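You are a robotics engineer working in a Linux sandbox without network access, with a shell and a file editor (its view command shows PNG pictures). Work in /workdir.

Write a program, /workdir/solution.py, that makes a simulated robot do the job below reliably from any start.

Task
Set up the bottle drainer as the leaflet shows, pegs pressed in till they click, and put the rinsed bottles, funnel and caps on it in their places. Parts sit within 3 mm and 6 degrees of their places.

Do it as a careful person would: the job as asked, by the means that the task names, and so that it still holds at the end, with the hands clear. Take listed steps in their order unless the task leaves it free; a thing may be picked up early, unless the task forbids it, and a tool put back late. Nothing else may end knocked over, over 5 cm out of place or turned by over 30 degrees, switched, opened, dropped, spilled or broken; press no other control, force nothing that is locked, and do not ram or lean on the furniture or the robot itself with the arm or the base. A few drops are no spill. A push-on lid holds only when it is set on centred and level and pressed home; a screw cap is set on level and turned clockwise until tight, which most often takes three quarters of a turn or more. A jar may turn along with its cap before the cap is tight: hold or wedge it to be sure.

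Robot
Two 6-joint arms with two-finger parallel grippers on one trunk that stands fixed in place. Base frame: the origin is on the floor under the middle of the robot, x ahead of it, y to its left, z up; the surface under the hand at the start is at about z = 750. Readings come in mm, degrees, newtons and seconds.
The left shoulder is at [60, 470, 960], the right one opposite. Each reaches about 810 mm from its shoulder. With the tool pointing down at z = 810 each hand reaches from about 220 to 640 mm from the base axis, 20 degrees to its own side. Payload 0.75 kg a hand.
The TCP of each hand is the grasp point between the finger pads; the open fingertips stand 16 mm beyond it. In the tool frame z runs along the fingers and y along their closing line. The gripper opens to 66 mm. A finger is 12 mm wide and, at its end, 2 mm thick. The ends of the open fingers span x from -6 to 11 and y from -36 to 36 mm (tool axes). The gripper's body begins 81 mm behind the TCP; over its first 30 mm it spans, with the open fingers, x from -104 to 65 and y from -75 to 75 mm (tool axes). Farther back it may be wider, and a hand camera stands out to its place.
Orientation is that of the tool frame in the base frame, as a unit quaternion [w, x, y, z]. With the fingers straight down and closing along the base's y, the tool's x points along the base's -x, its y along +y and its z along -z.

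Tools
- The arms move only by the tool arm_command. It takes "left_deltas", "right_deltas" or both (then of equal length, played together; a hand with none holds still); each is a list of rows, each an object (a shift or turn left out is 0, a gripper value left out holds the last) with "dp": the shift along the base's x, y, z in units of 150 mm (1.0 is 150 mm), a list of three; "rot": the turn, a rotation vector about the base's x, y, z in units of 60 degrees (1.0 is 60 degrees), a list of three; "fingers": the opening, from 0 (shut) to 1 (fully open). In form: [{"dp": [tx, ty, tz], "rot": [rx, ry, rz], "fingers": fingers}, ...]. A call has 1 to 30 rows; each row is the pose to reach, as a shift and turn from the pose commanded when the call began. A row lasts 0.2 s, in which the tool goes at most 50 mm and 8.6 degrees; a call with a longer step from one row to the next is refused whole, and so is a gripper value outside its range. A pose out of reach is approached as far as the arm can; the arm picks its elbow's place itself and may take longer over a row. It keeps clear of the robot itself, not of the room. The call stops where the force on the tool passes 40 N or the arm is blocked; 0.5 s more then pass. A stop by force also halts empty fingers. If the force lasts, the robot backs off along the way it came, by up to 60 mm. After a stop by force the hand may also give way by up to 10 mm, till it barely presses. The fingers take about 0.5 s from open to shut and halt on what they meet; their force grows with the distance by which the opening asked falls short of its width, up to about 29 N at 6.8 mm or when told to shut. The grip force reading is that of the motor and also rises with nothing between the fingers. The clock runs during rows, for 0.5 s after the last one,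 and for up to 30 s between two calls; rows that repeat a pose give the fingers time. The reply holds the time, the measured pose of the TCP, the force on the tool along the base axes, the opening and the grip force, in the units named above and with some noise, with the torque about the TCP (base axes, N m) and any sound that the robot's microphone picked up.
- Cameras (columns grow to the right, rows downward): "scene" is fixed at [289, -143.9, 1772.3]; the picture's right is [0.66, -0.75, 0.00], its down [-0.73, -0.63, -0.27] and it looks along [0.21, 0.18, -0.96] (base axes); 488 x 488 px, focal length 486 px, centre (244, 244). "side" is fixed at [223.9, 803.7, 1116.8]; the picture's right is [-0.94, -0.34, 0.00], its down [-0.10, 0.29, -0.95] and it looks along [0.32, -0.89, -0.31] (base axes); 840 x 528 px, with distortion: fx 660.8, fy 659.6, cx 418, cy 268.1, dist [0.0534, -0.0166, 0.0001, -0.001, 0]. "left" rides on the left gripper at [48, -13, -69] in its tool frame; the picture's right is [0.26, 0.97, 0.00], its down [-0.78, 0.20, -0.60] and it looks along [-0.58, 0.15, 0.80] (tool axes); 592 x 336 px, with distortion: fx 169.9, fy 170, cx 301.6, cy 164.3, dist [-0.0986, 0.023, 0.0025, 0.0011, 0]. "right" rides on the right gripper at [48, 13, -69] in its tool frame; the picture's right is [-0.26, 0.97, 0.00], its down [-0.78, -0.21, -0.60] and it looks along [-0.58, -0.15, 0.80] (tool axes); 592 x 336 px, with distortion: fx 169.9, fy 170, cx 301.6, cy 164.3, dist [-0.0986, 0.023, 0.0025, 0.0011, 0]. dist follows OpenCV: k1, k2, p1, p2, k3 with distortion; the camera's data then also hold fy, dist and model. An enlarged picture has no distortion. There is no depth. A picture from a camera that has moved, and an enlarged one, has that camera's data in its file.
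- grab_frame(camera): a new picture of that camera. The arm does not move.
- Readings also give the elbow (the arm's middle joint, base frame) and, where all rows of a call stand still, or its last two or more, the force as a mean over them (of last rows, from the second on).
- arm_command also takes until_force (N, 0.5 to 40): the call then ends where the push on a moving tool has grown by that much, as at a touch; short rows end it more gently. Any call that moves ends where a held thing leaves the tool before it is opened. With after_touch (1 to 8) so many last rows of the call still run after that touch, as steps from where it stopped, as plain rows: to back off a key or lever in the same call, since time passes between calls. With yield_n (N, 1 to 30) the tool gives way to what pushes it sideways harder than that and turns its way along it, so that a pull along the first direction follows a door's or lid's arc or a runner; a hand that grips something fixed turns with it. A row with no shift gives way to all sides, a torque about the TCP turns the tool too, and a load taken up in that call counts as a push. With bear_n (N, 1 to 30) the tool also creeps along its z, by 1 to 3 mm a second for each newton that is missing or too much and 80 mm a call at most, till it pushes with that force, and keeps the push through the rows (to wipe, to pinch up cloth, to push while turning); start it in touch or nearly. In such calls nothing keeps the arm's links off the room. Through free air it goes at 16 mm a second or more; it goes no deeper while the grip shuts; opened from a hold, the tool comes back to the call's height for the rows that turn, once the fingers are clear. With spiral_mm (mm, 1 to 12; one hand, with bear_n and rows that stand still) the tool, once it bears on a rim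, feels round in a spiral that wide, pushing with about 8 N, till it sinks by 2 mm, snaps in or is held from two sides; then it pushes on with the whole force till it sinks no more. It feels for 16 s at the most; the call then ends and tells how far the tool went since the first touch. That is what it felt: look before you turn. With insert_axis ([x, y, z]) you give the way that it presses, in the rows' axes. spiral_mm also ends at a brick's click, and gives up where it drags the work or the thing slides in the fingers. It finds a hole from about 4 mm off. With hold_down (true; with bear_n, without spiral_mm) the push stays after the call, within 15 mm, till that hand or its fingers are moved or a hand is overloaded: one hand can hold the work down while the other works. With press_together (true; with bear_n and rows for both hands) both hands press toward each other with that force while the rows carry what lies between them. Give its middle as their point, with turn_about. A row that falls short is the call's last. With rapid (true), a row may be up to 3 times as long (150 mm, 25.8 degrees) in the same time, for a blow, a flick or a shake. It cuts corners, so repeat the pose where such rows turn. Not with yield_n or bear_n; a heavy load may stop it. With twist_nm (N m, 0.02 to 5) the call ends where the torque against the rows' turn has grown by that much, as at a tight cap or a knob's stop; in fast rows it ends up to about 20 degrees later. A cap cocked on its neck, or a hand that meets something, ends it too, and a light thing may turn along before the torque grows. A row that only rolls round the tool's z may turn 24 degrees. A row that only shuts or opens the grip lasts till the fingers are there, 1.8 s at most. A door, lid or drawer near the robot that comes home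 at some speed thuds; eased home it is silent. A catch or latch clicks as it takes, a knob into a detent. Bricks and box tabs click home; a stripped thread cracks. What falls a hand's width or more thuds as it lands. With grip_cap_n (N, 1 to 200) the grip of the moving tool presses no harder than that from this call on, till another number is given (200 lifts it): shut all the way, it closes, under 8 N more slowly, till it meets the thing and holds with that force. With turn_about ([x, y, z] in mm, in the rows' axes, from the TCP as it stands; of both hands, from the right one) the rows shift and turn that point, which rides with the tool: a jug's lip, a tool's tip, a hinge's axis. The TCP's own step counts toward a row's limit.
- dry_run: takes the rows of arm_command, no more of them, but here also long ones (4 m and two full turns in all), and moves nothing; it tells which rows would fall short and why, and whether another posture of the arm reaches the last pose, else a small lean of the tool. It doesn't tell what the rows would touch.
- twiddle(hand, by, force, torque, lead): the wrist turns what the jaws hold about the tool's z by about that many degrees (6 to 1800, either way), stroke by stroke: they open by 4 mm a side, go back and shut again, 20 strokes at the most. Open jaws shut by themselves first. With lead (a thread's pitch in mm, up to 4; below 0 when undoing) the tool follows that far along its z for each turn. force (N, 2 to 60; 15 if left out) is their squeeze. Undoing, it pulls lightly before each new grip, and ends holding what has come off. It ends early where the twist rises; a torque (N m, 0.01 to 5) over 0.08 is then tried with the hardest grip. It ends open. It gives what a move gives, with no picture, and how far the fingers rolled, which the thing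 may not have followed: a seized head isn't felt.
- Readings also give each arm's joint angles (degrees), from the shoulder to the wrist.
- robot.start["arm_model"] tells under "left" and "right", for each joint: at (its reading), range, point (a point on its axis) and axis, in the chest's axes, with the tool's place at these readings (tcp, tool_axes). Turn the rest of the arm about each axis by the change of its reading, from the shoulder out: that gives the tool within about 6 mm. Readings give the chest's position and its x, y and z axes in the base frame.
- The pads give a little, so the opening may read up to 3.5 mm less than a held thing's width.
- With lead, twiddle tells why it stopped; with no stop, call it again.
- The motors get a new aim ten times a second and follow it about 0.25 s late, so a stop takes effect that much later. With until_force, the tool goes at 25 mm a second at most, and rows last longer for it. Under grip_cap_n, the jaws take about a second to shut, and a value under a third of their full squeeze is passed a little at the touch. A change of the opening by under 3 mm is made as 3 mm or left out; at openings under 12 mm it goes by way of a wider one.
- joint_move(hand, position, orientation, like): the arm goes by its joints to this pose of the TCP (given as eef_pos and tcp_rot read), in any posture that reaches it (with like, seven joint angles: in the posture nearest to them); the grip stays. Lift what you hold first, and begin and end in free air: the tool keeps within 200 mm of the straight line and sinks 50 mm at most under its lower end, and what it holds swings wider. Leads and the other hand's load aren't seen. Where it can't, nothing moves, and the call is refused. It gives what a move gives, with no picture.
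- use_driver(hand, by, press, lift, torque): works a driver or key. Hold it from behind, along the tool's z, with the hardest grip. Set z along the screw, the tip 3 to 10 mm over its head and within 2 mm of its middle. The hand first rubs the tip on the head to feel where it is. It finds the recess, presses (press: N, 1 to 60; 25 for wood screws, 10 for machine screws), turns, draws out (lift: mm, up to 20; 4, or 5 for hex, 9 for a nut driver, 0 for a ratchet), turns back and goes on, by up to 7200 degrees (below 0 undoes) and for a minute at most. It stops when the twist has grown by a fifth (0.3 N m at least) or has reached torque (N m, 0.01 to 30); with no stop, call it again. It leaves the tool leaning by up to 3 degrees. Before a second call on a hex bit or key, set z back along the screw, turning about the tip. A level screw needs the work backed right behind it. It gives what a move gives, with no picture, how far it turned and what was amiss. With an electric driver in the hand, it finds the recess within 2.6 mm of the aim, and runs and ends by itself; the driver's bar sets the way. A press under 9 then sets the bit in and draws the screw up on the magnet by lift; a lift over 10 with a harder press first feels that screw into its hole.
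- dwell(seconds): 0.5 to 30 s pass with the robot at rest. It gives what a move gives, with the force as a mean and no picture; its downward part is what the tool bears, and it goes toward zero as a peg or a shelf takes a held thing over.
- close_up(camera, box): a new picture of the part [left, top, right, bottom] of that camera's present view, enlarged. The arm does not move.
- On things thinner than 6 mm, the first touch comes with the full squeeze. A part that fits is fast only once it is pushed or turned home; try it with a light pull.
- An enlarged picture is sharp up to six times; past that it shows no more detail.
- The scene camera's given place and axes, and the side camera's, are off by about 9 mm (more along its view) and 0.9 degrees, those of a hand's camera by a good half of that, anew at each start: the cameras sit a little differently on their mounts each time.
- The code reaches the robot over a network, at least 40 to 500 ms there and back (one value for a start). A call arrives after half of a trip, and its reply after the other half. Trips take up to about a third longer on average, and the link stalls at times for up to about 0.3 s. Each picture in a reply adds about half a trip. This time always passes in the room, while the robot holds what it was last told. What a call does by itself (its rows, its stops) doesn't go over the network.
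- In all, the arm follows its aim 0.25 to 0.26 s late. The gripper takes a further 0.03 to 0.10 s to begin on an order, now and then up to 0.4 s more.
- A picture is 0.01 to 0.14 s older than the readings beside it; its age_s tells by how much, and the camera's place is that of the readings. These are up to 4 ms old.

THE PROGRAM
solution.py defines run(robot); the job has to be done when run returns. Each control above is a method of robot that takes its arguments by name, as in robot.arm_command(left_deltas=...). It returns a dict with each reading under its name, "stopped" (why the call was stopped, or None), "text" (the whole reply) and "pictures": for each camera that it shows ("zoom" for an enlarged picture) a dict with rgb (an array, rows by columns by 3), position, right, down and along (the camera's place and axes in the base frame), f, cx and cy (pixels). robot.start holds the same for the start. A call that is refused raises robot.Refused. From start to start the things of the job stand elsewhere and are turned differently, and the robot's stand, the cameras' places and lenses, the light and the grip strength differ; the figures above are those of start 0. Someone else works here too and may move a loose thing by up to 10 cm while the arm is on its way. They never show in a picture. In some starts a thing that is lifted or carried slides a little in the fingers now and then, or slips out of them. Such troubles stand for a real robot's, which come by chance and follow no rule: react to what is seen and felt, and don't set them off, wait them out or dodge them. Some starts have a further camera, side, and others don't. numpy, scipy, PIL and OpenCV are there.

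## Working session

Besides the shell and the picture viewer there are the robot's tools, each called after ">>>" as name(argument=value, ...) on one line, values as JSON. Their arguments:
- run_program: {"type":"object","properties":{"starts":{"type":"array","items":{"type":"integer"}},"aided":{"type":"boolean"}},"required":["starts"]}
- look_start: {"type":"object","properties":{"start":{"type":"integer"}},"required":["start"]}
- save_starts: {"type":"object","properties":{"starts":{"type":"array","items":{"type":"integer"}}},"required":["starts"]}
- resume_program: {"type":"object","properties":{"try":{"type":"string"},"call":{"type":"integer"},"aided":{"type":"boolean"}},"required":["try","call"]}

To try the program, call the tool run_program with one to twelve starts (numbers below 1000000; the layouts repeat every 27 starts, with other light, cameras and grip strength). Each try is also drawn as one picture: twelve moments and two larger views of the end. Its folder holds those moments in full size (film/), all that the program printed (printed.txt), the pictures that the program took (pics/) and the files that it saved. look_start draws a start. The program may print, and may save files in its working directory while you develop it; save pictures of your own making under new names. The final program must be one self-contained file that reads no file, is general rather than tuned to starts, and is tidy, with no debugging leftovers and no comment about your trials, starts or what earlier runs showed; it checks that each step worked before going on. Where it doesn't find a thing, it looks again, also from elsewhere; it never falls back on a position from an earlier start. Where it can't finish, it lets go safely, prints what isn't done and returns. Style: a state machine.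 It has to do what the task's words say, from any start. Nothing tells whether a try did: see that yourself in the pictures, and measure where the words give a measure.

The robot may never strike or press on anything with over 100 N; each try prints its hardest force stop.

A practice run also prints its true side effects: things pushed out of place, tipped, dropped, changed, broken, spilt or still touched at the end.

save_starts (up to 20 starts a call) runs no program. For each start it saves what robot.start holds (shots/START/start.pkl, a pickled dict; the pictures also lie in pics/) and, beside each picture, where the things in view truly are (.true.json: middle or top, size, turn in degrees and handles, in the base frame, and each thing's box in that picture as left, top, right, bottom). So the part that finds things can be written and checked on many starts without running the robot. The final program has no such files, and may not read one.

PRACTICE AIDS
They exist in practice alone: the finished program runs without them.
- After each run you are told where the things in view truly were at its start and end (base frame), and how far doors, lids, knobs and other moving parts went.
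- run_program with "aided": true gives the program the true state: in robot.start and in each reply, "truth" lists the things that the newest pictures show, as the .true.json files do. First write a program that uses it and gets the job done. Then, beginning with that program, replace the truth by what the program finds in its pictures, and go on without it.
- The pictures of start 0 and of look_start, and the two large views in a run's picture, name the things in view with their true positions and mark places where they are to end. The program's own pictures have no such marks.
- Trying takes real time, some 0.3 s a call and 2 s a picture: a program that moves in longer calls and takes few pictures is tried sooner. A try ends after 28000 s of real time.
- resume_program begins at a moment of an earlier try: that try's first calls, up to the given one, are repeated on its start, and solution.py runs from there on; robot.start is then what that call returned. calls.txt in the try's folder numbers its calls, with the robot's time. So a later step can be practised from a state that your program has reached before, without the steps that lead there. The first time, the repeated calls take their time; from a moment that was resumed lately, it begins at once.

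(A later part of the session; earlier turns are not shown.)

```bash
cd /workdir; wc -l src/* dev/*.py; cat src/a_geometry.py src/b_shapes.py
```

```text
   104 src/a_geometry.py
   181 src/b_shapes.py
   213 src/c_vision.py
   221 src/d_arm.py
   335 src/e_plan.py
   165 src/f_eyes.py
   328 src/g_job.py
     1 dev/all.py
    14 dev/an1.py
    28 dev/an10.py
    19 dev/an11.py
    32 dev/an2.py
    36 dev/an3.py
    23 dev/an4.py
    22 dev/an5.py
    19 dev/an6.py
    17 dev/an7.py
    11 dev/an8.py
    43 dev/an9.py
    37 dev/base0.py
    47 dev/bot.py
     9 dev/build.py
    70 dev/deck.py
    27 dev/exp1.py
    30 dev/exp2.py
    28 dev/exp3.py
    33 dev/exp4.py
    17 dev/exp5.py
    15 dev/exp6.py
    22 dev/fake.py
    65 dev/geo.py
   104 dev/hooks.py
    13 dev/lib.py
    37 dev/logv.py
    20 dev/sf1.py
    15 dev/sf2.py
    17 dev/sf3.py
    42 dev/shapefit.py
   109 dev/sim.py
    12 dev/t1.py
    10 dev/t2.py
    10 dev/t3.py
    14 dev/t4.py
    16 dev/t5.py
     8 dev/t6.py
    17 dev/t7.py
    29 dev/util.py
  2685 total
"""Sets up the bottle drainer and loads it with the bottles, the funnel and the caps.

Lengths are in mm and angles in degrees. Poses are 4x4 matrices, or stacks of them.
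"""
import copy
from collections import namedtuple

import cv2
import numpy as np
from scipy.optimize import least_squares
from scipy.spatial.distance import cdist
from scipy.spatial.transform import Rotation

X, Y, Z = 0, 1, 2


class Trouble(Exception):
    """A step did not work."""


# ---------------------------------------------------------------- geometry

def shift(*offset):
    offset = np.asarray(offset[0] if len(offset) == 1 else offset, float)
    pose = np.zeros(offset.shape[:-1] + (4, 4)) + np.eye(4)
    pose[..., :3, 3] = offset
    return pose


def spin(axis, degrees):
    angle, i, j = np.radians(degrees), (axis + 1) % 3, (axis + 2) % 3
    pose = np.zeros(np.shape(angle) + (4, 4)) + np.eye(4)
    pose[..., i, i] = pose[..., j, j] = np.cos(angle)
    pose[..., j, i], pose[..., i, j] = np.sin(angle), -np.sin(angle)
    return pose


def twist(vector):
    """The pose for a shift and a rotation vector."""
    vector = np.array(vector, float)
    pose = shift(vector[..., :3])
    turns = Rotation.from_rotvec(vector[..., 3:].reshape(-1, 3), degrees=True)
    pose[..., :3, :3] = turns.as_matrix().reshape(pose.shape[:-2] + (3, 3))
    return pose


def untwist(pose):
    turns = Rotation.from_matrix(pose[..., :3, :3].reshape(-1, 3, 3)).as_rotvec(degrees=True)
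    return np.concatenate([at(pose), turns.reshape(at(pose).shape)], -1)


def inv(pose):
    return np.linalg.inv(pose)


def at(pose):
    return pose[..., :3, 3]


def carry(pose, points):
    return np.asarray(points, float) @ np.swapaxes(pose[..., :3, :3], -1, -2) + at(pose)[..., None, :]


def norm(vectors):
    return np.linalg.norm(vectors, axis=-1)


def change(first, second):
    """Shift and turn from one pose to another, along the world's axes."""
    step = untwist(second @ inv(first))
    step[..., :3] = at(second) - at(first)
    return step


def moved(pose, step):
    step = np.asarray(step, float)
    return shift(at(pose)) @ twist(step) @ shift(-at(pose)) @ pose


def between(first, second, count):
    return moved(first, np.linspace(0, 1, count + 1)[1:, None] * change(first, second))


def yaw(pose):
    return np.degrees(np.arctan2(pose[1, 0], pose[0, 0]))


def level(pose, height):
    return shift(pose[0, 3], pose[1, 3], height) @ spin(Z, yaw(pose))


def aimed(heading, tilt, roll=0.0):
    """A tool attitude: fingers tilted from straight down toward a heading."""
    return spin(Z, heading) @ spin(Y, 180.0 - np.asarray(tilt)) @ spin(Z, roll)


def ramp(value, low, high):
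    return np.clip((value - low) / (high - low), 0, 1)


def grid(*axes):
    return np.stack(np.meshgrid(*axes, indexing='ij'), -1).reshape(-1, len(axes)).astype(float)


# ---------------------------------------------------------------- the things

TABLE, DECK, TRAY = 750.0, 770.5, 754.0
HUES = {'teal': (181, 16, .2), 'green': (112, 22, .2), 'orange': (22, 6.5, .36), 'pink': (344, 13, .2),
        'purple': (271, 20, .2), 'yellow': (47, 8, .46), 'red': (4, 10, .3), 'blue': (220, 14, .2)}


def likeness(rgb, colour):
    """How well white-balanced pixels match a colour, from 0 to 1."""
    hue, strength, value = np.moveaxis(cv2.cvtColor(rgb, cv2.COLOR_RGB2HSV), -1, 0)
    if colour == 'white':
        return ramp(strength, .34, .22) * ramp(value, .42, .56)
    if colour == 'grey':
        return ramp(strength, .3, .18) * ramp(value, .2, .3) * ramp(value, .82, .68)
    if colour == 'black':
        return ramp(strength, .42, .3) * ramp(value, .55, .42)
    middle, width, pale = HUES[colour]
    off = np.abs((hue - middle + 180) % 360 - 180)
    return ramp(off, 1.3 * width, .7 * width) * ramp(strength, pale - .06, pale + .06) * ramp(value, .1, .18)


class Solid:
    """A box whose upright edges are rounded, as an obstacle."""

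    def __init__(self, pose, half, radius=0.0):
        self.pose, self.half, self.radius = pose, np.array(half, float), radius

    def placed(self, pose):
        return Solid(pose @ self.pose, self.half, self.radius)

    def distance(self, points):
        over = np.abs((points - at(self.pose)) @ self.pose[:3, :3]) - self.half
        x, y, z = over[..., X] + self.radius, over[..., Y] + self.radius, over[..., Z]
        side = np.hypot(np.maximum(x, 0), np.maximum(y, 0)) + np.minimum(np.maximum(x, y), 0) - self.radius
        return np.hypot(np.maximum(side, 0), np.maximum(z, 0)) + np.minimum(np.maximum(side, z), 0)


def block(xs, ys, zs):
    limits = np.array([xs, ys, zs], float)
    return Solid(shift(limits.mean(1)), (limits[:, 1] - limits[:, 0]) / 2)


def open_box(x, y, wall, low, floor, rim):
    solids = [block((-x, x), (-y, y), (low, floor))]
    for way in (1, -1):
        solids.append(block(sorted((way * x, way * (x - wall))), (-y, y), (low, rim)))
        solids.append(block((-x, x), sorted((way * y, way * (y - wall))), (low, rim)))
    return solids


class Piece:
    """A convex body, given by cross-sections (height, half depth, half width, squareness)."""

    def __init__(self, sections, y=0.0):
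        angle = np.radians(np.arange(0, 360, 7.5))
        circle = np.c_[np.cos(angle), np.sin(angle)]
        rings = [np.c_[circle / np.linalg.norm(circle, power, axis=1)[:, None] * [a, b] + [0, y], z + 0 * angle]
                 for z, a, b, power in sections]
        self.corners = np.concatenate(rings)
        self.solids, self.balls = [], []
        for low, high in zip(sections, sections[1:]):
            cuts = np.linspace(low, high, 2 + int(abs(high[2] - low[2]) // 7))
            for (z0, a0, b0, _), (z1, a1, b1, power) in zip(cuts, cuts[1:]):
                a, b = max(a0, a1), max(b0, b1)
                self.solids.append(Solid(shift(0, y, (z0 + z1) / 2), (a, b, (z1 - z0) / 2), a * min(1, 2.2 / power)))
        heights, depths, widths = np.array(sections, float).T[:3]
        for z in np.linspace(heights[0], heights[-1], 2 + int(np.ptp(heights) // 7)):
            a, b = np.interp(z, heights, depths), np.interp(z, heights, widths)
            size = min(a, 4.0)
            count = 1 if b < 6 else int(b // 2) + 4
            turn = np.arange(count) * 2 * np.pi / count
            size = a if count == 1 else size
            height = np.clip(z, heights[0] + size, max(heights[-1] - size, heights[0] + size))
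            self.balls += [((a - size) * np.cos(t), y + (b - size) * np.sin(t), height, size) for t in turn]


class Slab:
    """A box, which is recognised by its top face."""

    def __init__(self, half_x, half_y, low, high):
        xs, ys = np.linspace(-half_x, half_x, 9), np.linspace(-half_y, half_y, 13)
        self.corners = np.r_[grid(xs, ys[[0, -1]], [high]), grid(xs[[0, -1]], ys, [high])]
        self.solids = [block((-half_x, half_x), (-half_y, half_y), (low, high))]
        self.balls = grid([5 - half_x, half_x - 5], np.linspace(5 - half_y, half_y - 5, 21), [low + 5], [5])


def turned(*profile, y=0.0):
    return Piece([(z, radius, radius, 2) for z, radius in profile], y)


class Shape:
    """A thing's form. Its z points up when it is in its place; turns are those that leave it the same."""

    def __init__(self, kind, pieces, turns, width=0.0, marks=None):
        self.kind, self.pieces, self.width, self.marks = kind, pieces, width, marks
        self.turns = spin(Z, np.arange(turns) * 360.0 / turns)
        self.round = turns > 2
        self.solids = [solid for piece in pieces for solid in piece.solids]
        self.balls = np.concatenate([piece.balls for piece in pieces])
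        self.corners = np.concatenate([piece.corners for piece in pieces])
        self.top = self.corners[:, Z].max()
        self.middle = (self.corners.min(0) + self.corners.max(0)) / 2


def peg(length):
    return Shape('peg', [turned((-12, 2.8), (-10, 3.9), (0, 3.9)), turned((0, 8), (3, 8), (6.5, 4.6)),
                         turned((6, 4.6), (length - 4.5, 4.6), (length, 2.7))], 24, 9)


def bottle(length, depth, width):
    a, b = depth / 2, width / 2
    body = Piece([(12.4, 11.5, 11.5, 2), (18.7, a - 1, b - 3.6, 2.3), (27, a, b, 2.55),
                  (length - 2, a, b, 2.55), (length, a - 2, b - 2, 2.55)])
    return Shape('bottle', [turned((0, 11.5), (13, 11.5)), body], 2, width)


def deck_marks():
    """Edges of the print on the deck: points, and directions from white to dark."""
    angle = np.arange(16) * np.pi / 8
    out = np.c_[np.cos(angle), np.sin(angle), 0 * angle]
    marks = [(hole + radius * out, way * out) for hole in HOLES for radius, way in ((10.2, -1), (8, 1), (4.4, -1))]
    for y in np.outer([1, -1], [27.8, 41, 54.2]).ravel():
        for way in (1, -1):
            marks.append((grid(np.linspace(-32, 80, 10), [y - 2 * way], [0]), np.tile([0, way, 0], (10, 1))))
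    return [np.concatenate(column) for column in zip(*marks)]


HOLES = grid([58, -8], [82, 0, -82], [0])
STUDS = [88.0, 44.0, 0.0, -44.0, -88.0]
TROUGH_X, TROUGH_DEPTH, RAIL_HEIGHT = -70.0, 8.0, 16.0
DRAINER = Shape('drainer', [Slab(98.2, 128.2, 0, 5)], 1, marks=deck_marks())
LONG_PEG, SHORT_PEG = peg(132), peg(96)
BIG_BOTTLE, SMALL_BOTTLE = bottle(121, 34.4, 48), bottle(85, 31.4, 40)
FUNNEL = Shape('funnel', [turned((0, 28.5), (6, 28.5), (38, 9)), turned((37, 9), (66, 9))], 24, 18)
CAP = Shape('cap', [turned((0, 14.7), (16.5, 14.7), (18, 13.3))], 24, 29.5)
RAIL = Shape('rail', [Slab(16.8, 109.8, 0, RAIL_HEIGHT)] + [turned((16, 7), (26, 7), (29, 5), y=y) for y in STUDS], 2, 14)
HOLDER = Shape('holder', [Slab(13, 118, -16, 0)], 2)
PARTS_TRAY = Shape('tray', [Slab(104, 131, -12, 0)], 2)
BOTTLE_TRAY = Shape('tray', [Slab(154, 123, -12, 0)], 2)
TRAY_RIM, HOLDER_TOP, MOUTH_HEIGHT = 766.0, 770.0, 13.0


class Thing:
    """A part of the job.

    place is where it belongs on the deck, on top of base, and seat where it was put there. While it is loose,
    pose is where it lies, and slot a peg's spot along the holder. home is where it was last taken from.
    """

    def __init__(self, name, shape, colour, place, base=None):
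        self.name, self.shape, self.colour, self.place, self.base = name, shape, colour, place, base
        self.pose = self.seat = self.home = self.slot = None
        self.done, self.tries = False, 0

    def miss(self):
        """How far the seat is from the place, in mm and in degrees."""
        off = inv(self.place) @ self.seat
        ends = np.outer([0, self.shape.top], [0, 0, 1])
        turn = np.degrees(np.arccos(min(off[Z, Z], 1)))
        if not self.shape.round:
            turn = norm(untwist(off @ self.shape.turns)[:, 3:]).min()
        return norm(carry(off, ends) - ends).max(), turn


def leaflet():
    """The parts in the order of the leaflet."""
    sides = 'left', 'middle', 'right'
    back = [Thing(f'{side} long peg', LONG_PEG, 'teal', shift(hole)) for side, hole in zip(sides, HOLES[:3])]
    front = [Thing(f'{side} short peg', SHORT_PEG, 'grey', shift(hole)) for side, hole in zip(sides, HOLES[3:])]
    for k, thing in enumerate(back + front):
        thing.slot = 100.0 - 40 * k
    rail = Thing('cap rail', RAIL, 'teal', shift(TROUGH_X, 0, -TROUGH_DEPTH))
    things = back + [rail] + front + [Thing('funnel', FUNNEL, 'red', back[1].place, back[1])]
    for colour, shape, base in (('green', BIG_BOTTLE, back[2]), ('pink', BIG_BOTTLE, back[0]),
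                                ('purple', SMALL_BOTTLE, front[1]), ('orange', SMALL_BOTTLE, front[0]),
                                ('yellow', SMALL_BOTTLE, front[2])):
        things.append(Thing(f'{colour} bottle', shape, colour, base.place @ shift(0, 0, MOUTH_HEIGHT), base))
    return things + [Thing(f'cap {k + 1}', CAP, 'white', rail.place @ shift(0, y, RAIL_HEIGHT), rail)
                     for k, y in enumerate(STUDS)]
```

```bash
cd /workdir; cat src/c_vision.py src/d_arm.py
```

```text
# ---------------------------------------------------------------- seeing

def camera_pose(picture):
    pose = shift(picture['position'])
    pose[:3, :3] = Rotation.from_matrix(np.transpose([picture[k] for k in ('right', 'down', 'along')])).as_matrix()
    return pose


def lens(picture):
    return np.array([[picture['f'], 0, picture['cx'] - .5],
                     [0, picture.get('fy', picture['f']), picture['cy'] - .5], [0, 0, 1]])


class View:
    """A white-balanced picture without distortion, and where it was taken from."""

    def __init__(self, picture, pose, white):
        self.lens, self.pose, rgb = lens(picture), pose, picture['rgb']
        if 'dist' in picture:
            rgb = cv2.undistort(rgb, self.lens, np.array(picture['dist'], float))
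        self.raw = rgb
        self.rgb = (rgb / np.asarray(white)).astype(np.float32)
        self.size = np.array(rgb.shape[1::-1])
        self.hidden = np.zeros(rgb.shape[:2], np.uint8)

    def project(self, points):
        """Pixels and depths of points in the world."""
        local = (points - at(self.pose)) @ self.pose[:3, :3]
        depth = np.maximum(local[..., Z], 1e-3)
        return (local @ self.lens.T)[..., :2] / depth[..., None], depth

    def back(self, pixels, height):
        """Where the rays through some pixels meet a level plane."""
        rays = np.c_[pixels, np.ones(len(pixels))] @ (self.pose[:3, :3] @ inv(self.lens)).T
        return at(self.pose) + rays * ((height - self.pose[2, 3]) / rays[:, Z])[:, None]

    def sample(self, pixels, image=None):
        pixels = np.clip(pixels, -1e4, 1e4).astype(np.float32)
        return cv2.remap(self.rgb if image is None else image, pixels[..., 0], pixels[..., 1], cv2.INTER_LINEAR)

    def paint(self, mask, corners):
        pixels, depth = self.project(corners)
        if (depth > 12).sum() > 2:
            hull = cv2.convexHull(np.round(pixels[depth > 12] * 16).astype(np.int32))
            cv2.fillConvexPoly(mask, hull, 1, shift=4)

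    def silhouette(self, shape, pose):
        mask = np.zeros_like(self.hidden)
        for piece in shape.pieces:
            self.paint(mask, carry(pose, piece.corners))
        return mask

    def masked(self, cover, margin):
        view = copy.copy(self)
        view.hidden = self.hidden | cv2.dilate(cover, np.ones((margin, margin)))
        return view

    def hide_balls(self, balls):
        pixels, depth = self.project(balls[:, :3])
        for pixel, far, radius in zip(pixels, depth, balls[:, 3]):
            if far > 2 * radius + 12 and np.abs(pixel).max() < 1e4:
                cv2.circle(self.hidden, (int(pixel[0]), int(pixel[1])), int(self.lens[0, 0] * radius / far) + 1, 1, -1)

    def shows(self, pixels, depth):
        inside = (pixels > 4).all(-1) & (pixels < self.size - 5).all(-1) & (depth > 20)
        column, row = np.clip(pixels, 0, self.size - 1).astype(int).T
        return inside & (self.hidden[row, column] == 0)


def around(shape, pose, margin):
    """Points that enclose a thing."""
    box = grid(*np.transpose([shape.corners.min(0), shape.corners.max(0)]))
    return (carry(pose, box)[:, None] + margin * np.r_[np.eye(3), -np.eye(3)]).reshape(-1, 3)


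def outline(view, shape, pose, with_marks):
    """Points on a thing's visible contour (in its own frame) and their outward normals in the picture."""
    points, ahead, hulls = [], [], []
    for piece in shape.pieces:
        pixels, depth = view.project(carry(pose, piece.corners))
        pixels, corners = pixels[depth > 12].astype(np.float32), piece.corners[depth > 12]
        if len(corners) < 3:
            continue
        order = cv2.convexHull(pixels, clockwise=False, returnPoints=False)[:, 0]
        loop = corners[np.r_[order, order[0]]]
        length = np.r_[0, np.cumsum(norm(np.diff(loop, axis=0)))]
        along = np.arange(.5, length[-1] - .5, max(1.5, length[-1] / 160))
        points.append(np.transpose([np.interp(along, length, c) for c in loop.T]))
        ahead.append(np.transpose([np.interp(along + .5, length, c) - np.interp(along - .5, length, c)
                                   for c in loop.T]))
    if not points:
        return np.zeros((0, 3)), np.zeros((0, 2))
    points, ahead = np.concatenate(points), np.concatenate(ahead)
    contour = len(points)
    if with_marks and shape.marks is not None:
        points, ahead = np.r_[points, shape.marks[0]], np.r_[ahead, np.cross(shape.marks[1], [0, 0, 1])]
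    pixels, depth = view.project(carry(pose, points))
    tangent = view.project(carry(pose, points + .3 * ahead))[0] - pixels
    normals = tangent[:, ::-1] * [1, -1] / np.maximum(norm(tangent), 1e-9)[:, None]
    covered = view.sample((pixels + 2 * normals)[None], view.silhouette(shape, pose))[0] > 0
    covered[contour:] = False
    keep = view.shows(pixels, depth) & ~covered
    return points[keep], normals[keep]


def find_edges(view, pixels, normals, reach, colour):
    """Looks along each normal for the edge of a colour: offsets in pixels, and how sure each is."""
    steps = np.arange(-24, 25)
    step = np.maximum(reach / 19, .3)
    rgb = view.sample(pixels[:, None] + (step[:, None] * steps)[..., None] * normals[:, None])
    alike = cv2.blur(likeness(rgb, colour), (5, 1))
    smooth = cv2.GaussianBlur(rgb, (5, 1), 1.1)
    middle = np.arange(5, 44)
    inner, outer = smooth[:, middle - 2], smooth[:, middle + 2]
    contrast = norm(inner - outer)
    peak = np.zeros(contrast.shape, bool)
    peak[:, 1:-1] = (contrast[:, 1:-1] >= contrast[:, :-2]) & (contrast[:, 1:-1] > contrast[:, 2:])
    if colour == 'white':
        peak &= inner.min(-1) > outer.min(-1) - .12
    offsets = step[:, None] * steps[middle]
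    score = peak * contrast / (contrast + .1) * alike[:, middle - 4] * (1 - .55 * alike[:, middle + 4])
    best = np.clip((score * np.exp(-.7 * (offsets / np.maximum(reach, 1.5)[:, None]) ** 2)).argmax(1), 1, 37)
    rows = np.arange(len(best))
    before, top, after = (contrast[rows, best + k] for k in (-1, 0, 1))
    fine = np.clip((before - after) / (2 * (before - 2 * top + after) - 1e-9), -.5, .5)
    return offsets[rows, best] + fine * step, score[rows, best]


class Fit:
    """Moves a thing's model till its contour lies on the edges in some views.

    spread tells how far the guess may be off along and about the axes of the frame `about`, and play how far the
    other views may disagree with the first. pose is the result in the first view and far that in the others;
    support is the share of the visible contour that was found.
    """

    def __init__(self, views, shape, colour, guess, spread, about=None, reach=6.0, play=(.01, .01), squeeze=np.eye(4)):
        about = shift(carry(guess, [shape.middle])[0]) if about is None else about
        self.step, self.spread = np.zeros(12), np.r_[spread, np.repeat(play, 3)]
        self.place = lambda step: about @ twist(step) @ inv(about) @ guess @ squeeze
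        shares = [np.c_[np.eye(6), np.eye(6) * (k > 0)] for k in range(len(views))]
        reaches = [reach]
        while reaches[-1] > 1.3:
            reaches.append(reaches[-1] * .6)
        for reach in [reach] + reaches + reaches[-1:]:
            edges = [self.edges(view, share, shape, colour, reach) for view, share in zip(views, shares)]
            for _ in range(4):
                self.improve([edge for edge in edges if edge])
        self.seen = sum(len(edge[2]) for edge in edges if edge)
        self.support = self.found / max(self.seen, 1)
        self.pose, self.far = (self.place(share @ self.step) @ inv(squeeze) for share in (shares[0], shares[-1]))
        if shape.round:
            turn = spin(Z, -yaw(inv(guess) @ self.pose))
            self.pose, self.far = self.pose @ turn, self.far @ turn

    def edges(self, view, share, shape, colour, reach):
        pose = self.place(share @ self.step)
        points, normals = outline(view, shape, pose, reach < 3)
        if not len(points):
            return None
        pixels, depth = view.project(carry(pose, points))
        reach = reach * view.lens[0, 0] / depth
        offsets, sure = find_edges(view, pixels, normals, reach, colour)
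        return view, share, points, normals, pixels + offsets[:, None] * normals, sure, np.maximum(reach / 3, .5)

    def improve(self, edges):
        self.found, self.information, pull = 0, np.zeros((12, 12)), self.step / self.spread ** 2
        for view, share, points, normals, found, sure, scale in edges:
            poses = self.place(share @ self.step + np.r_[np.zeros((1, 6)), .01 * np.eye(6)])
            misses = ((view.project(carry(poses, points))[0] - found) * normals).sum(-1)
            slope = share.T @ (misses[1:] - misses[0]) / .01
            weight = ramp(sure, .1, .5) / (1 + (misses[0] / scale) ** 2) / (scale + .5) ** 2
            self.information += (slope * weight) @ slope.T
            pull += (slope * weight) @ misses[0]
            self.found += int(((sure > .15) & (np.abs(misses[0]) < 1.5 * scale + .3)).sum())
        self.step = self.step - np.linalg.solve(self.information + np.diag(self.spread ** -2.), pull)


def spot(view, shape, colour, attitudes, middle, half, count=1):
    """Template search on a level plane: the best resting poses of a thing within a rectangle."""
    pitch = max(1.0, shape.top / 60, np.ptp(shape.corners[:, Y]) / 90)
    margin = norm(shape.corners - shape.middle).max() * 1.2 + 10
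    found, alike = [], likeness(view.rgb, colour) * (view.hidden == 0)
    for attitude in attitudes:
        centre = carry(attitude, [shape.middle])[0]
        pose = shift(middle[X] - centre[X], middle[Y] - centre[Y], 0) @ attitude

        def plan(reach):
            xs, ys = (pitch * np.arange(-int(r / pitch), int(r / pitch) + 1) for r in reach)
            points = grid(middle[X] + xs, middle[Y] + ys, [centre[Z]])
            return view.project(points)[0].reshape(len(xs), len(ys), 2)
        inside = view.sample(plan([margin, margin]), view.silhouette(shape, pose).astype(np.float32))
        band = cv2.dilate(inside, np.ones((9, 9))) - inside
        template = inside / max(inside.sum(), 1) - .7 * band / max(band.sum(), 1)
        scores = cv2.matchTemplate(view.sample(plan(np.add(half, margin)), alike), template, cv2.TM_CCORR)
        for _ in range(count):
            cell = np.array(np.unravel_index(scores.argmax(), scores.shape))
            offset = (cell - (np.array(scores.shape) - 1) / 2) * pitch
            found.append((float(scores.max()), shift(*offset, 0) @ pose))
            cv2.circle(scores, (int(cell[1]), int(cell[0])), int(22 / pitch), -1, -1)
    return sorted(found, key=lambda hit: -hit[0])


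def whiteness(view, deck):
    """A camera's colour of white, from the deck."""
    points = carry(deck, grid(np.arange(-90, 90, 3), np.arange(-120, 120, 3), [0]))
    pixels, depth = view.project(points)
    rgb = view.sample(pixels[view.shows(pixels, depth)][None], view.raw)[0].astype(float)
    bright = np.percentile(rgb[:, 1], 70)
    plain = rgb[(rgb.max(1) < 250) & (rgb.min(1) > .65 * rgb.max(1)) & (rgb[:, 1] > .55 * bright)]
    return bright * (np.median(plain / plain[:, 1:2], 0) if len(plain) > 30 else np.array([1, 1, .9]))


# ---------------------------------------------------------------- the arms

LIMITS = np.array([[-160, 160], [-95, 65], [40, 160], [-166, 166], [14, 120], [-166, 166]], float)
STIFFNESS = np.array([1.2, 3.3, 4.5, .8, .8, .5])     # N m per degree
DEAD_BAND = np.array([.2, 1.0, .4, .35, .35, .35])    # by how much a joint trails its command
RUN_UP = np.array([1.2, 3.5, 1.5, 1.5, 1.5, 1.5])     # from how far a joint comes to rest repeatably
ARM_FREEDOM = np.array([1, 1, 1, 2, 2, 4, 6, 6, 6, .7, .7, .7, 1.5, 1.5, 1.5])
OPEN = 66.0


def links(q):
    """Frames of the six joints and of the tool, from the shoulder."""
    q = np.moveaxis(np.asarray(q, float), -1, 0)
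    frames = [spin(Z, q[0])]
    for step in (spin(Y, q[1]), shift(59.55, 0, 300) @ spin(Y, q[2]), shift(0, 0, 300) @ spin(Z, q[3]),
                 spin(Y, q[4]), spin(Z, q[5]), shift(0, 0, 199.74)):
        frames.append(frames[-1] @ step)
    return frames


def angles(tool):
    """Joint angles for a tool pose from the shoulder: elbow up, wrist bent forward. NaN if out of reach."""
    wrist = at(tool) - 199.74 * tool[..., :3, Z]
    upper, offset = np.hypot(59.55, 300), np.arctan2(59.55, 300)
    cosine = (norm(wrist) ** 2 - upper ** 2 - 300 ** 2) / (600 * upper)
    bend = np.arccos(np.where(np.abs(cosine) < 1, cosine, np.nan))
    lean = np.arctan2(norm(wrist[..., :2]), wrist[..., Z]) - np.arctan2(300 * np.sin(bend), upper + 300 * cosine)
    q = np.degrees([np.arctan2(wrist[..., Y], wrist[..., X]), lean - offset, bend + offset])
    m = spin(Y, -q[1] - q[2]) @ spin(Z, -q[0]) @ tool
    hand = np.degrees([np.arctan2(m[..., Y, Z], m[..., X, Z]), np.arccos(np.clip(m[..., Z, Z], -1, 1)),
                       np.arctan2(m[..., Z, Y], -m[..., Z, X])])
    return np.moveaxis(np.concatenate([q, hand]), 0, -1)


def torques(q, point, force, joints=6):
    """Joint torques in N m from a force at a point, which is given from the shoulder."""
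    frames = links(q)
    return np.array([np.cross(point - at(frame), force) @ frame[:3, axis] / 1000 * (k < joints)
                     for k, (frame, axis) in enumerate(zip(frames, (Z, Y, Y, Z, Y, Z)))])


def sag(q):
    """By how much the joints give under the arm's weight."""
    frames = links(q)
    loads = ((at(frames[2]), 6.5, 2), (at(frames[3]), 5.5, 3), (carry(frames[6], [[-5, 0, -90]])[0], 6.5, 6))
    torque = sum(torques(q, point, [0, 0, -weight], joints) for point, weight, joints in loads)
    return torque * [0, .29, 0, 1.2, .6, 0] + [0, -1.1, .2, 0, .5, 0]


def hand_balls(side, opening):
    """The gripper as balls (x, y, z, radius) in the tool frame."""
    balls = []
    for z in (14.5, 12, 9, 5, 0, -6, -13, -22, -33, -45, -57):
        low, high, thick = (np.interp(-z, [-16, 0, 45, 60], values) for values in
                            ([-4, -8, -26, -23], [7, 11, 26, 23], [2, 8, 27, 22]))
        radius = thick / 2
        for x in np.linspace(low + radius, high - radius, int((high - low) / thick) + 1):
            balls += [(x, way * (opening / 2 + radius), z, radius) for way in (1, -1)]
    balls += list(grid([-32, -10, 12], np.linspace(-63, 63, 8), [-81], [14]))
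    balls += [(52, -13 * side, -78, 15), (32, -8 * side, -83, 9), (-100, 0, -112, 27), (-68, 0, -122, 18),
              (-45, 0, -120, 18), (-8, 0, -115, 33), (0, 0, -150, 30), (0, 0, -180, 36), (0, 0, -205, 36)]
    return np.array(balls, float)


def carry_balls(pose, balls):
    centres = carry(pose, balls[:, :3])
    return np.concatenate([centres, np.broadcast_to(balls[:, 3:], centres.shape[:-1] + (1,))], -1)


class Arm:
    """One arm. Joint angles are as they are read; poses are the true ones, after calibration."""

    def __init__(self, robot, name):
        self.robot, self.name, self.side = robot, name, 1 if name == 'left' else -1
        self.shoulder = shift(60, 470 * self.side, 960)
        self.errors = np.zeros(15)      # of the joints (6), the camera's mount (6) and the base (3)
        self.sounds = ''
        self.read(robot.start)
        self.mount = inv(self.shoulder @ links(self.q)[-1]) @ camera_pose(robot.start['pictures'][name])
        self.mount[:3, 3] = 47.7, -12.65 * self.side, -69.3
        self.aim, self.way, self.trim = self.q.copy(), np.zeros(6), np.zeros(6)
        self.held = self.grip = None    # the thing in the fingers and its pose in the tool frame

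    def read(self, reply):
        self.reply = reply
        self.sounds += ' '.join(line for line in reply['text'].splitlines() if line.startswith('heard'))
        self.opening = reply[self.name + '_opening']
        q = np.array(reply[self.name + '_joint angles'])[[0, 1, 3, 4, 5, 6]]
        q[[0, 3, 5]] *= -self.side
        tool = shift(reply[self.name + '_eef_pos'])
        tool[:3, :3] = Rotation.from_quat(np.roll(reply[self.name + '_tcp_rot'], -1)).as_matrix()
        poses = self.shoulder @ links(q + np.r_[np.zeros((1, 6)), .01 * np.eye(6)])[-1]
        misses = change(poses, tool) / [.1, .1, .1, .06, .06, .06]
        slope = (misses[0] - misses[1:]) / .01
        self.q = q + np.linalg.solve(slope @ slope.T + np.eye(6) / .06 ** 2, slope @ misses[0])

    def frames(self, q, errors=None):
        errors = self.errors if errors is None else errors
        return [shift(errors[12:]) @ self.shoulder @ frame for frame in links(q + errors[:6])]

    def tool(self, q=None):
        return self.frames(self.q if q is None else q)[-1]

    def camera(self, q=None, errors=None):
        errors = self.errors if errors is None else errors
        return self.frames(self.q if q is None else q, errors)[-1] @ self.mount @ twist(errors[6:12])

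    def joints(self, tool):
        return angles(inv(shift(self.errors[12:]) @ self.shoulder) @ tool) - self.errors[:6]

    def balls(self, q=None, opening=None, load=True):
        """The hand, what it holds and the forearm as balls in the world."""
        frames = self.frames(self.q if q is None else q)
        hand = hand_balls(self.side, self.opening if opening is None else opening)
        if load and self.held:
            hand = np.r_[hand, carry_balls(self.grip, self.held.shape.balls)]
        forearm = grid([0], [0], np.arange(-300, -20, 45), [34])
        return np.concatenate([carry_balls(frames[-1], hand), carry_balls(frames[3], forearm)], -2)

    def send(self, path, opening=None, **options):
        """Commands a list of joint angles, in as many rows as they need."""
        rows = [self.aim]
        for q in path:
            for count in range(1, 200):
                part = np.linspace(rows[-1], q, count + 1)
                poses = links(part)[-1]
                steps = change(poses[:-1], poses[1:])
                if norm(steps[:, :3]).max() < 48 and norm(steps[:, 3:]).max() < 8.3:
                    break
            rows += list(part[1:])
        grip = {} if opening is None else {'fingers': float(np.clip(opening / OPEN, 0, 1))}
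        while len(rows) > 1:
            poses = links(rows[:31])[-1]
            steps = change(poses[0], poses[1:])
            count = int(np.cumprod(norm(steps[:, 3:]) < 168).sum())
            deltas = [dict(grip, dp=list(step[:3] / 150), rot=list(step[3:] / 60)) for step in steps[:count]]
            self.read(self.robot.arm_command(**{self.name + '_deltas': deltas}, **options))
            rows = rows[count:]
            self.aim = rows[0]
            stopped = self.reply['stopped']
            if stopped:
                self.rest_at(self.q - sag(self.q))
                raise Trouble(f'the {self.name} arm was stopped: {stopped}')

    def rest_at(self, q):
        """Gives the arm an absolute aim, since a stopped call leaves the last one unknown."""
        tool = self.shoulder @ links(q)[-1]
        like = np.insert(q * [-self.side, 1, 1, -self.side, 1, -self.side], 2, 0)
        turn = np.roll(Rotation.from_matrix(tool[:3, :3]).as_quat(), 1)
        self.aim, self.way = q.copy(), np.zeros(6)
        try:
            self.read(self.robot.joint_move(hand=self.name, position=list(at(tool)), orientation=list(turn),
                                            like=list(like)))
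        except self.robot.Refused:
            self.aim = self.q.copy()

    def command(self, q):
        return q - sag(q) + DEAD_BAND * self.way - self.trim

    def follow(self, path, opening=None):
        """Takes the joints along a path, making up for sag and dead bands."""
        commands, last = [], self.aim + sag(self.q) - DEAD_BAND * self.way + self.trim
        for q in path:
            self.way = np.clip(self.way + (q - last) / .15, -1, 1)
            commands.append(self.command(q))
            last = q
        self.send(commands, opening)

    def line(self, start, goal, pace):
        """Joint angles along a straight line of the tool, pace mm apart."""
        path = self.joints(between(start, goal, int(norm(at(goal) - at(start)) / pace) + 1))
        if not np.isfinite(path).all() or np.abs(np.diff(np.r_[[self.q], path], axis=0)).max() > 45:
            raise Trouble(f'the {self.name} arm cannot go straight there')
        return path

    def glide(self, offset, pace=8.0):
        """Shifts the tool along a straight line."""
        self.follow(self.line(self.tool(), shift(offset) @ self.tool(), pace))

    def steer(self, tool, pace=6.0):
        """Goes straight on to a pose, and notes by how much the joints miss it."""
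        path = self.line(self.tool(), tool, pace)
        self.follow(np.r_[path, path[-1:]])
        self.trim = self.trim + .85 * np.clip(self.q - path[-1], -1, 1)

    def settle(self, tool, onward, within=.8, rounds=3, path=(), opening=None):
        """Brings the tool to rest at a pose, each joint arriving the way that it has to go on."""
        q, ahead = self.joints(tool), self.joints(shift(onward) @ tool)
        if not np.isfinite(q + ahead).all():
            raise Trouble(f'the {self.name} arm cannot reach there')
        way = np.where(np.abs(ahead - q) > .1, np.sign(ahead - q), 1.0)
        back = -way * RUN_UP
        away = at(self.tool(q + back + 2 * DEAD_BAND * way)) - at(tool)
        back += (q - ahead) * max(0, (away @ onward / norm(onward) + 3) / norm(onward))
        for _ in range(rounds):
            self.way = way
            aim = self.command(q)
            path = [waypoint - sag(waypoint) for waypoint in path]
            self.send(path + [aim + back * k / 6 for k in (6, 6, 5, 4, 3, 2, 1, 0, 0)], opening)
            self.trim = self.trim + .9 * np.clip(self.q - q, -1.5, 1.5)
            path = ()
            if norm(at(self.tool()) - at(tool)) < within:
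                break

    def push(self, aims, point, forces):
        """Commands joint angles together with the deflections that press down at a point."""
        per_newton = torques(self.q + self.errors[:6], point - at(self.shoulder), [0, 0, -1]) / STIFFNESS
        self.send(aims + np.outer(forces, per_newton))

    def ease(self):
        """Stops pressing."""
        self.way, self.trim = np.zeros(6), np.zeros(6)
        self.send(np.linspace(self.aim, self.command(self.q), 4)[1:])

    def fingers(self, opening, rows=1):
        self.send([self.aim] * rows, opening)

    def holds(self, shape):
        return shape.width - 6 < self.opening < shape.width + 3
```

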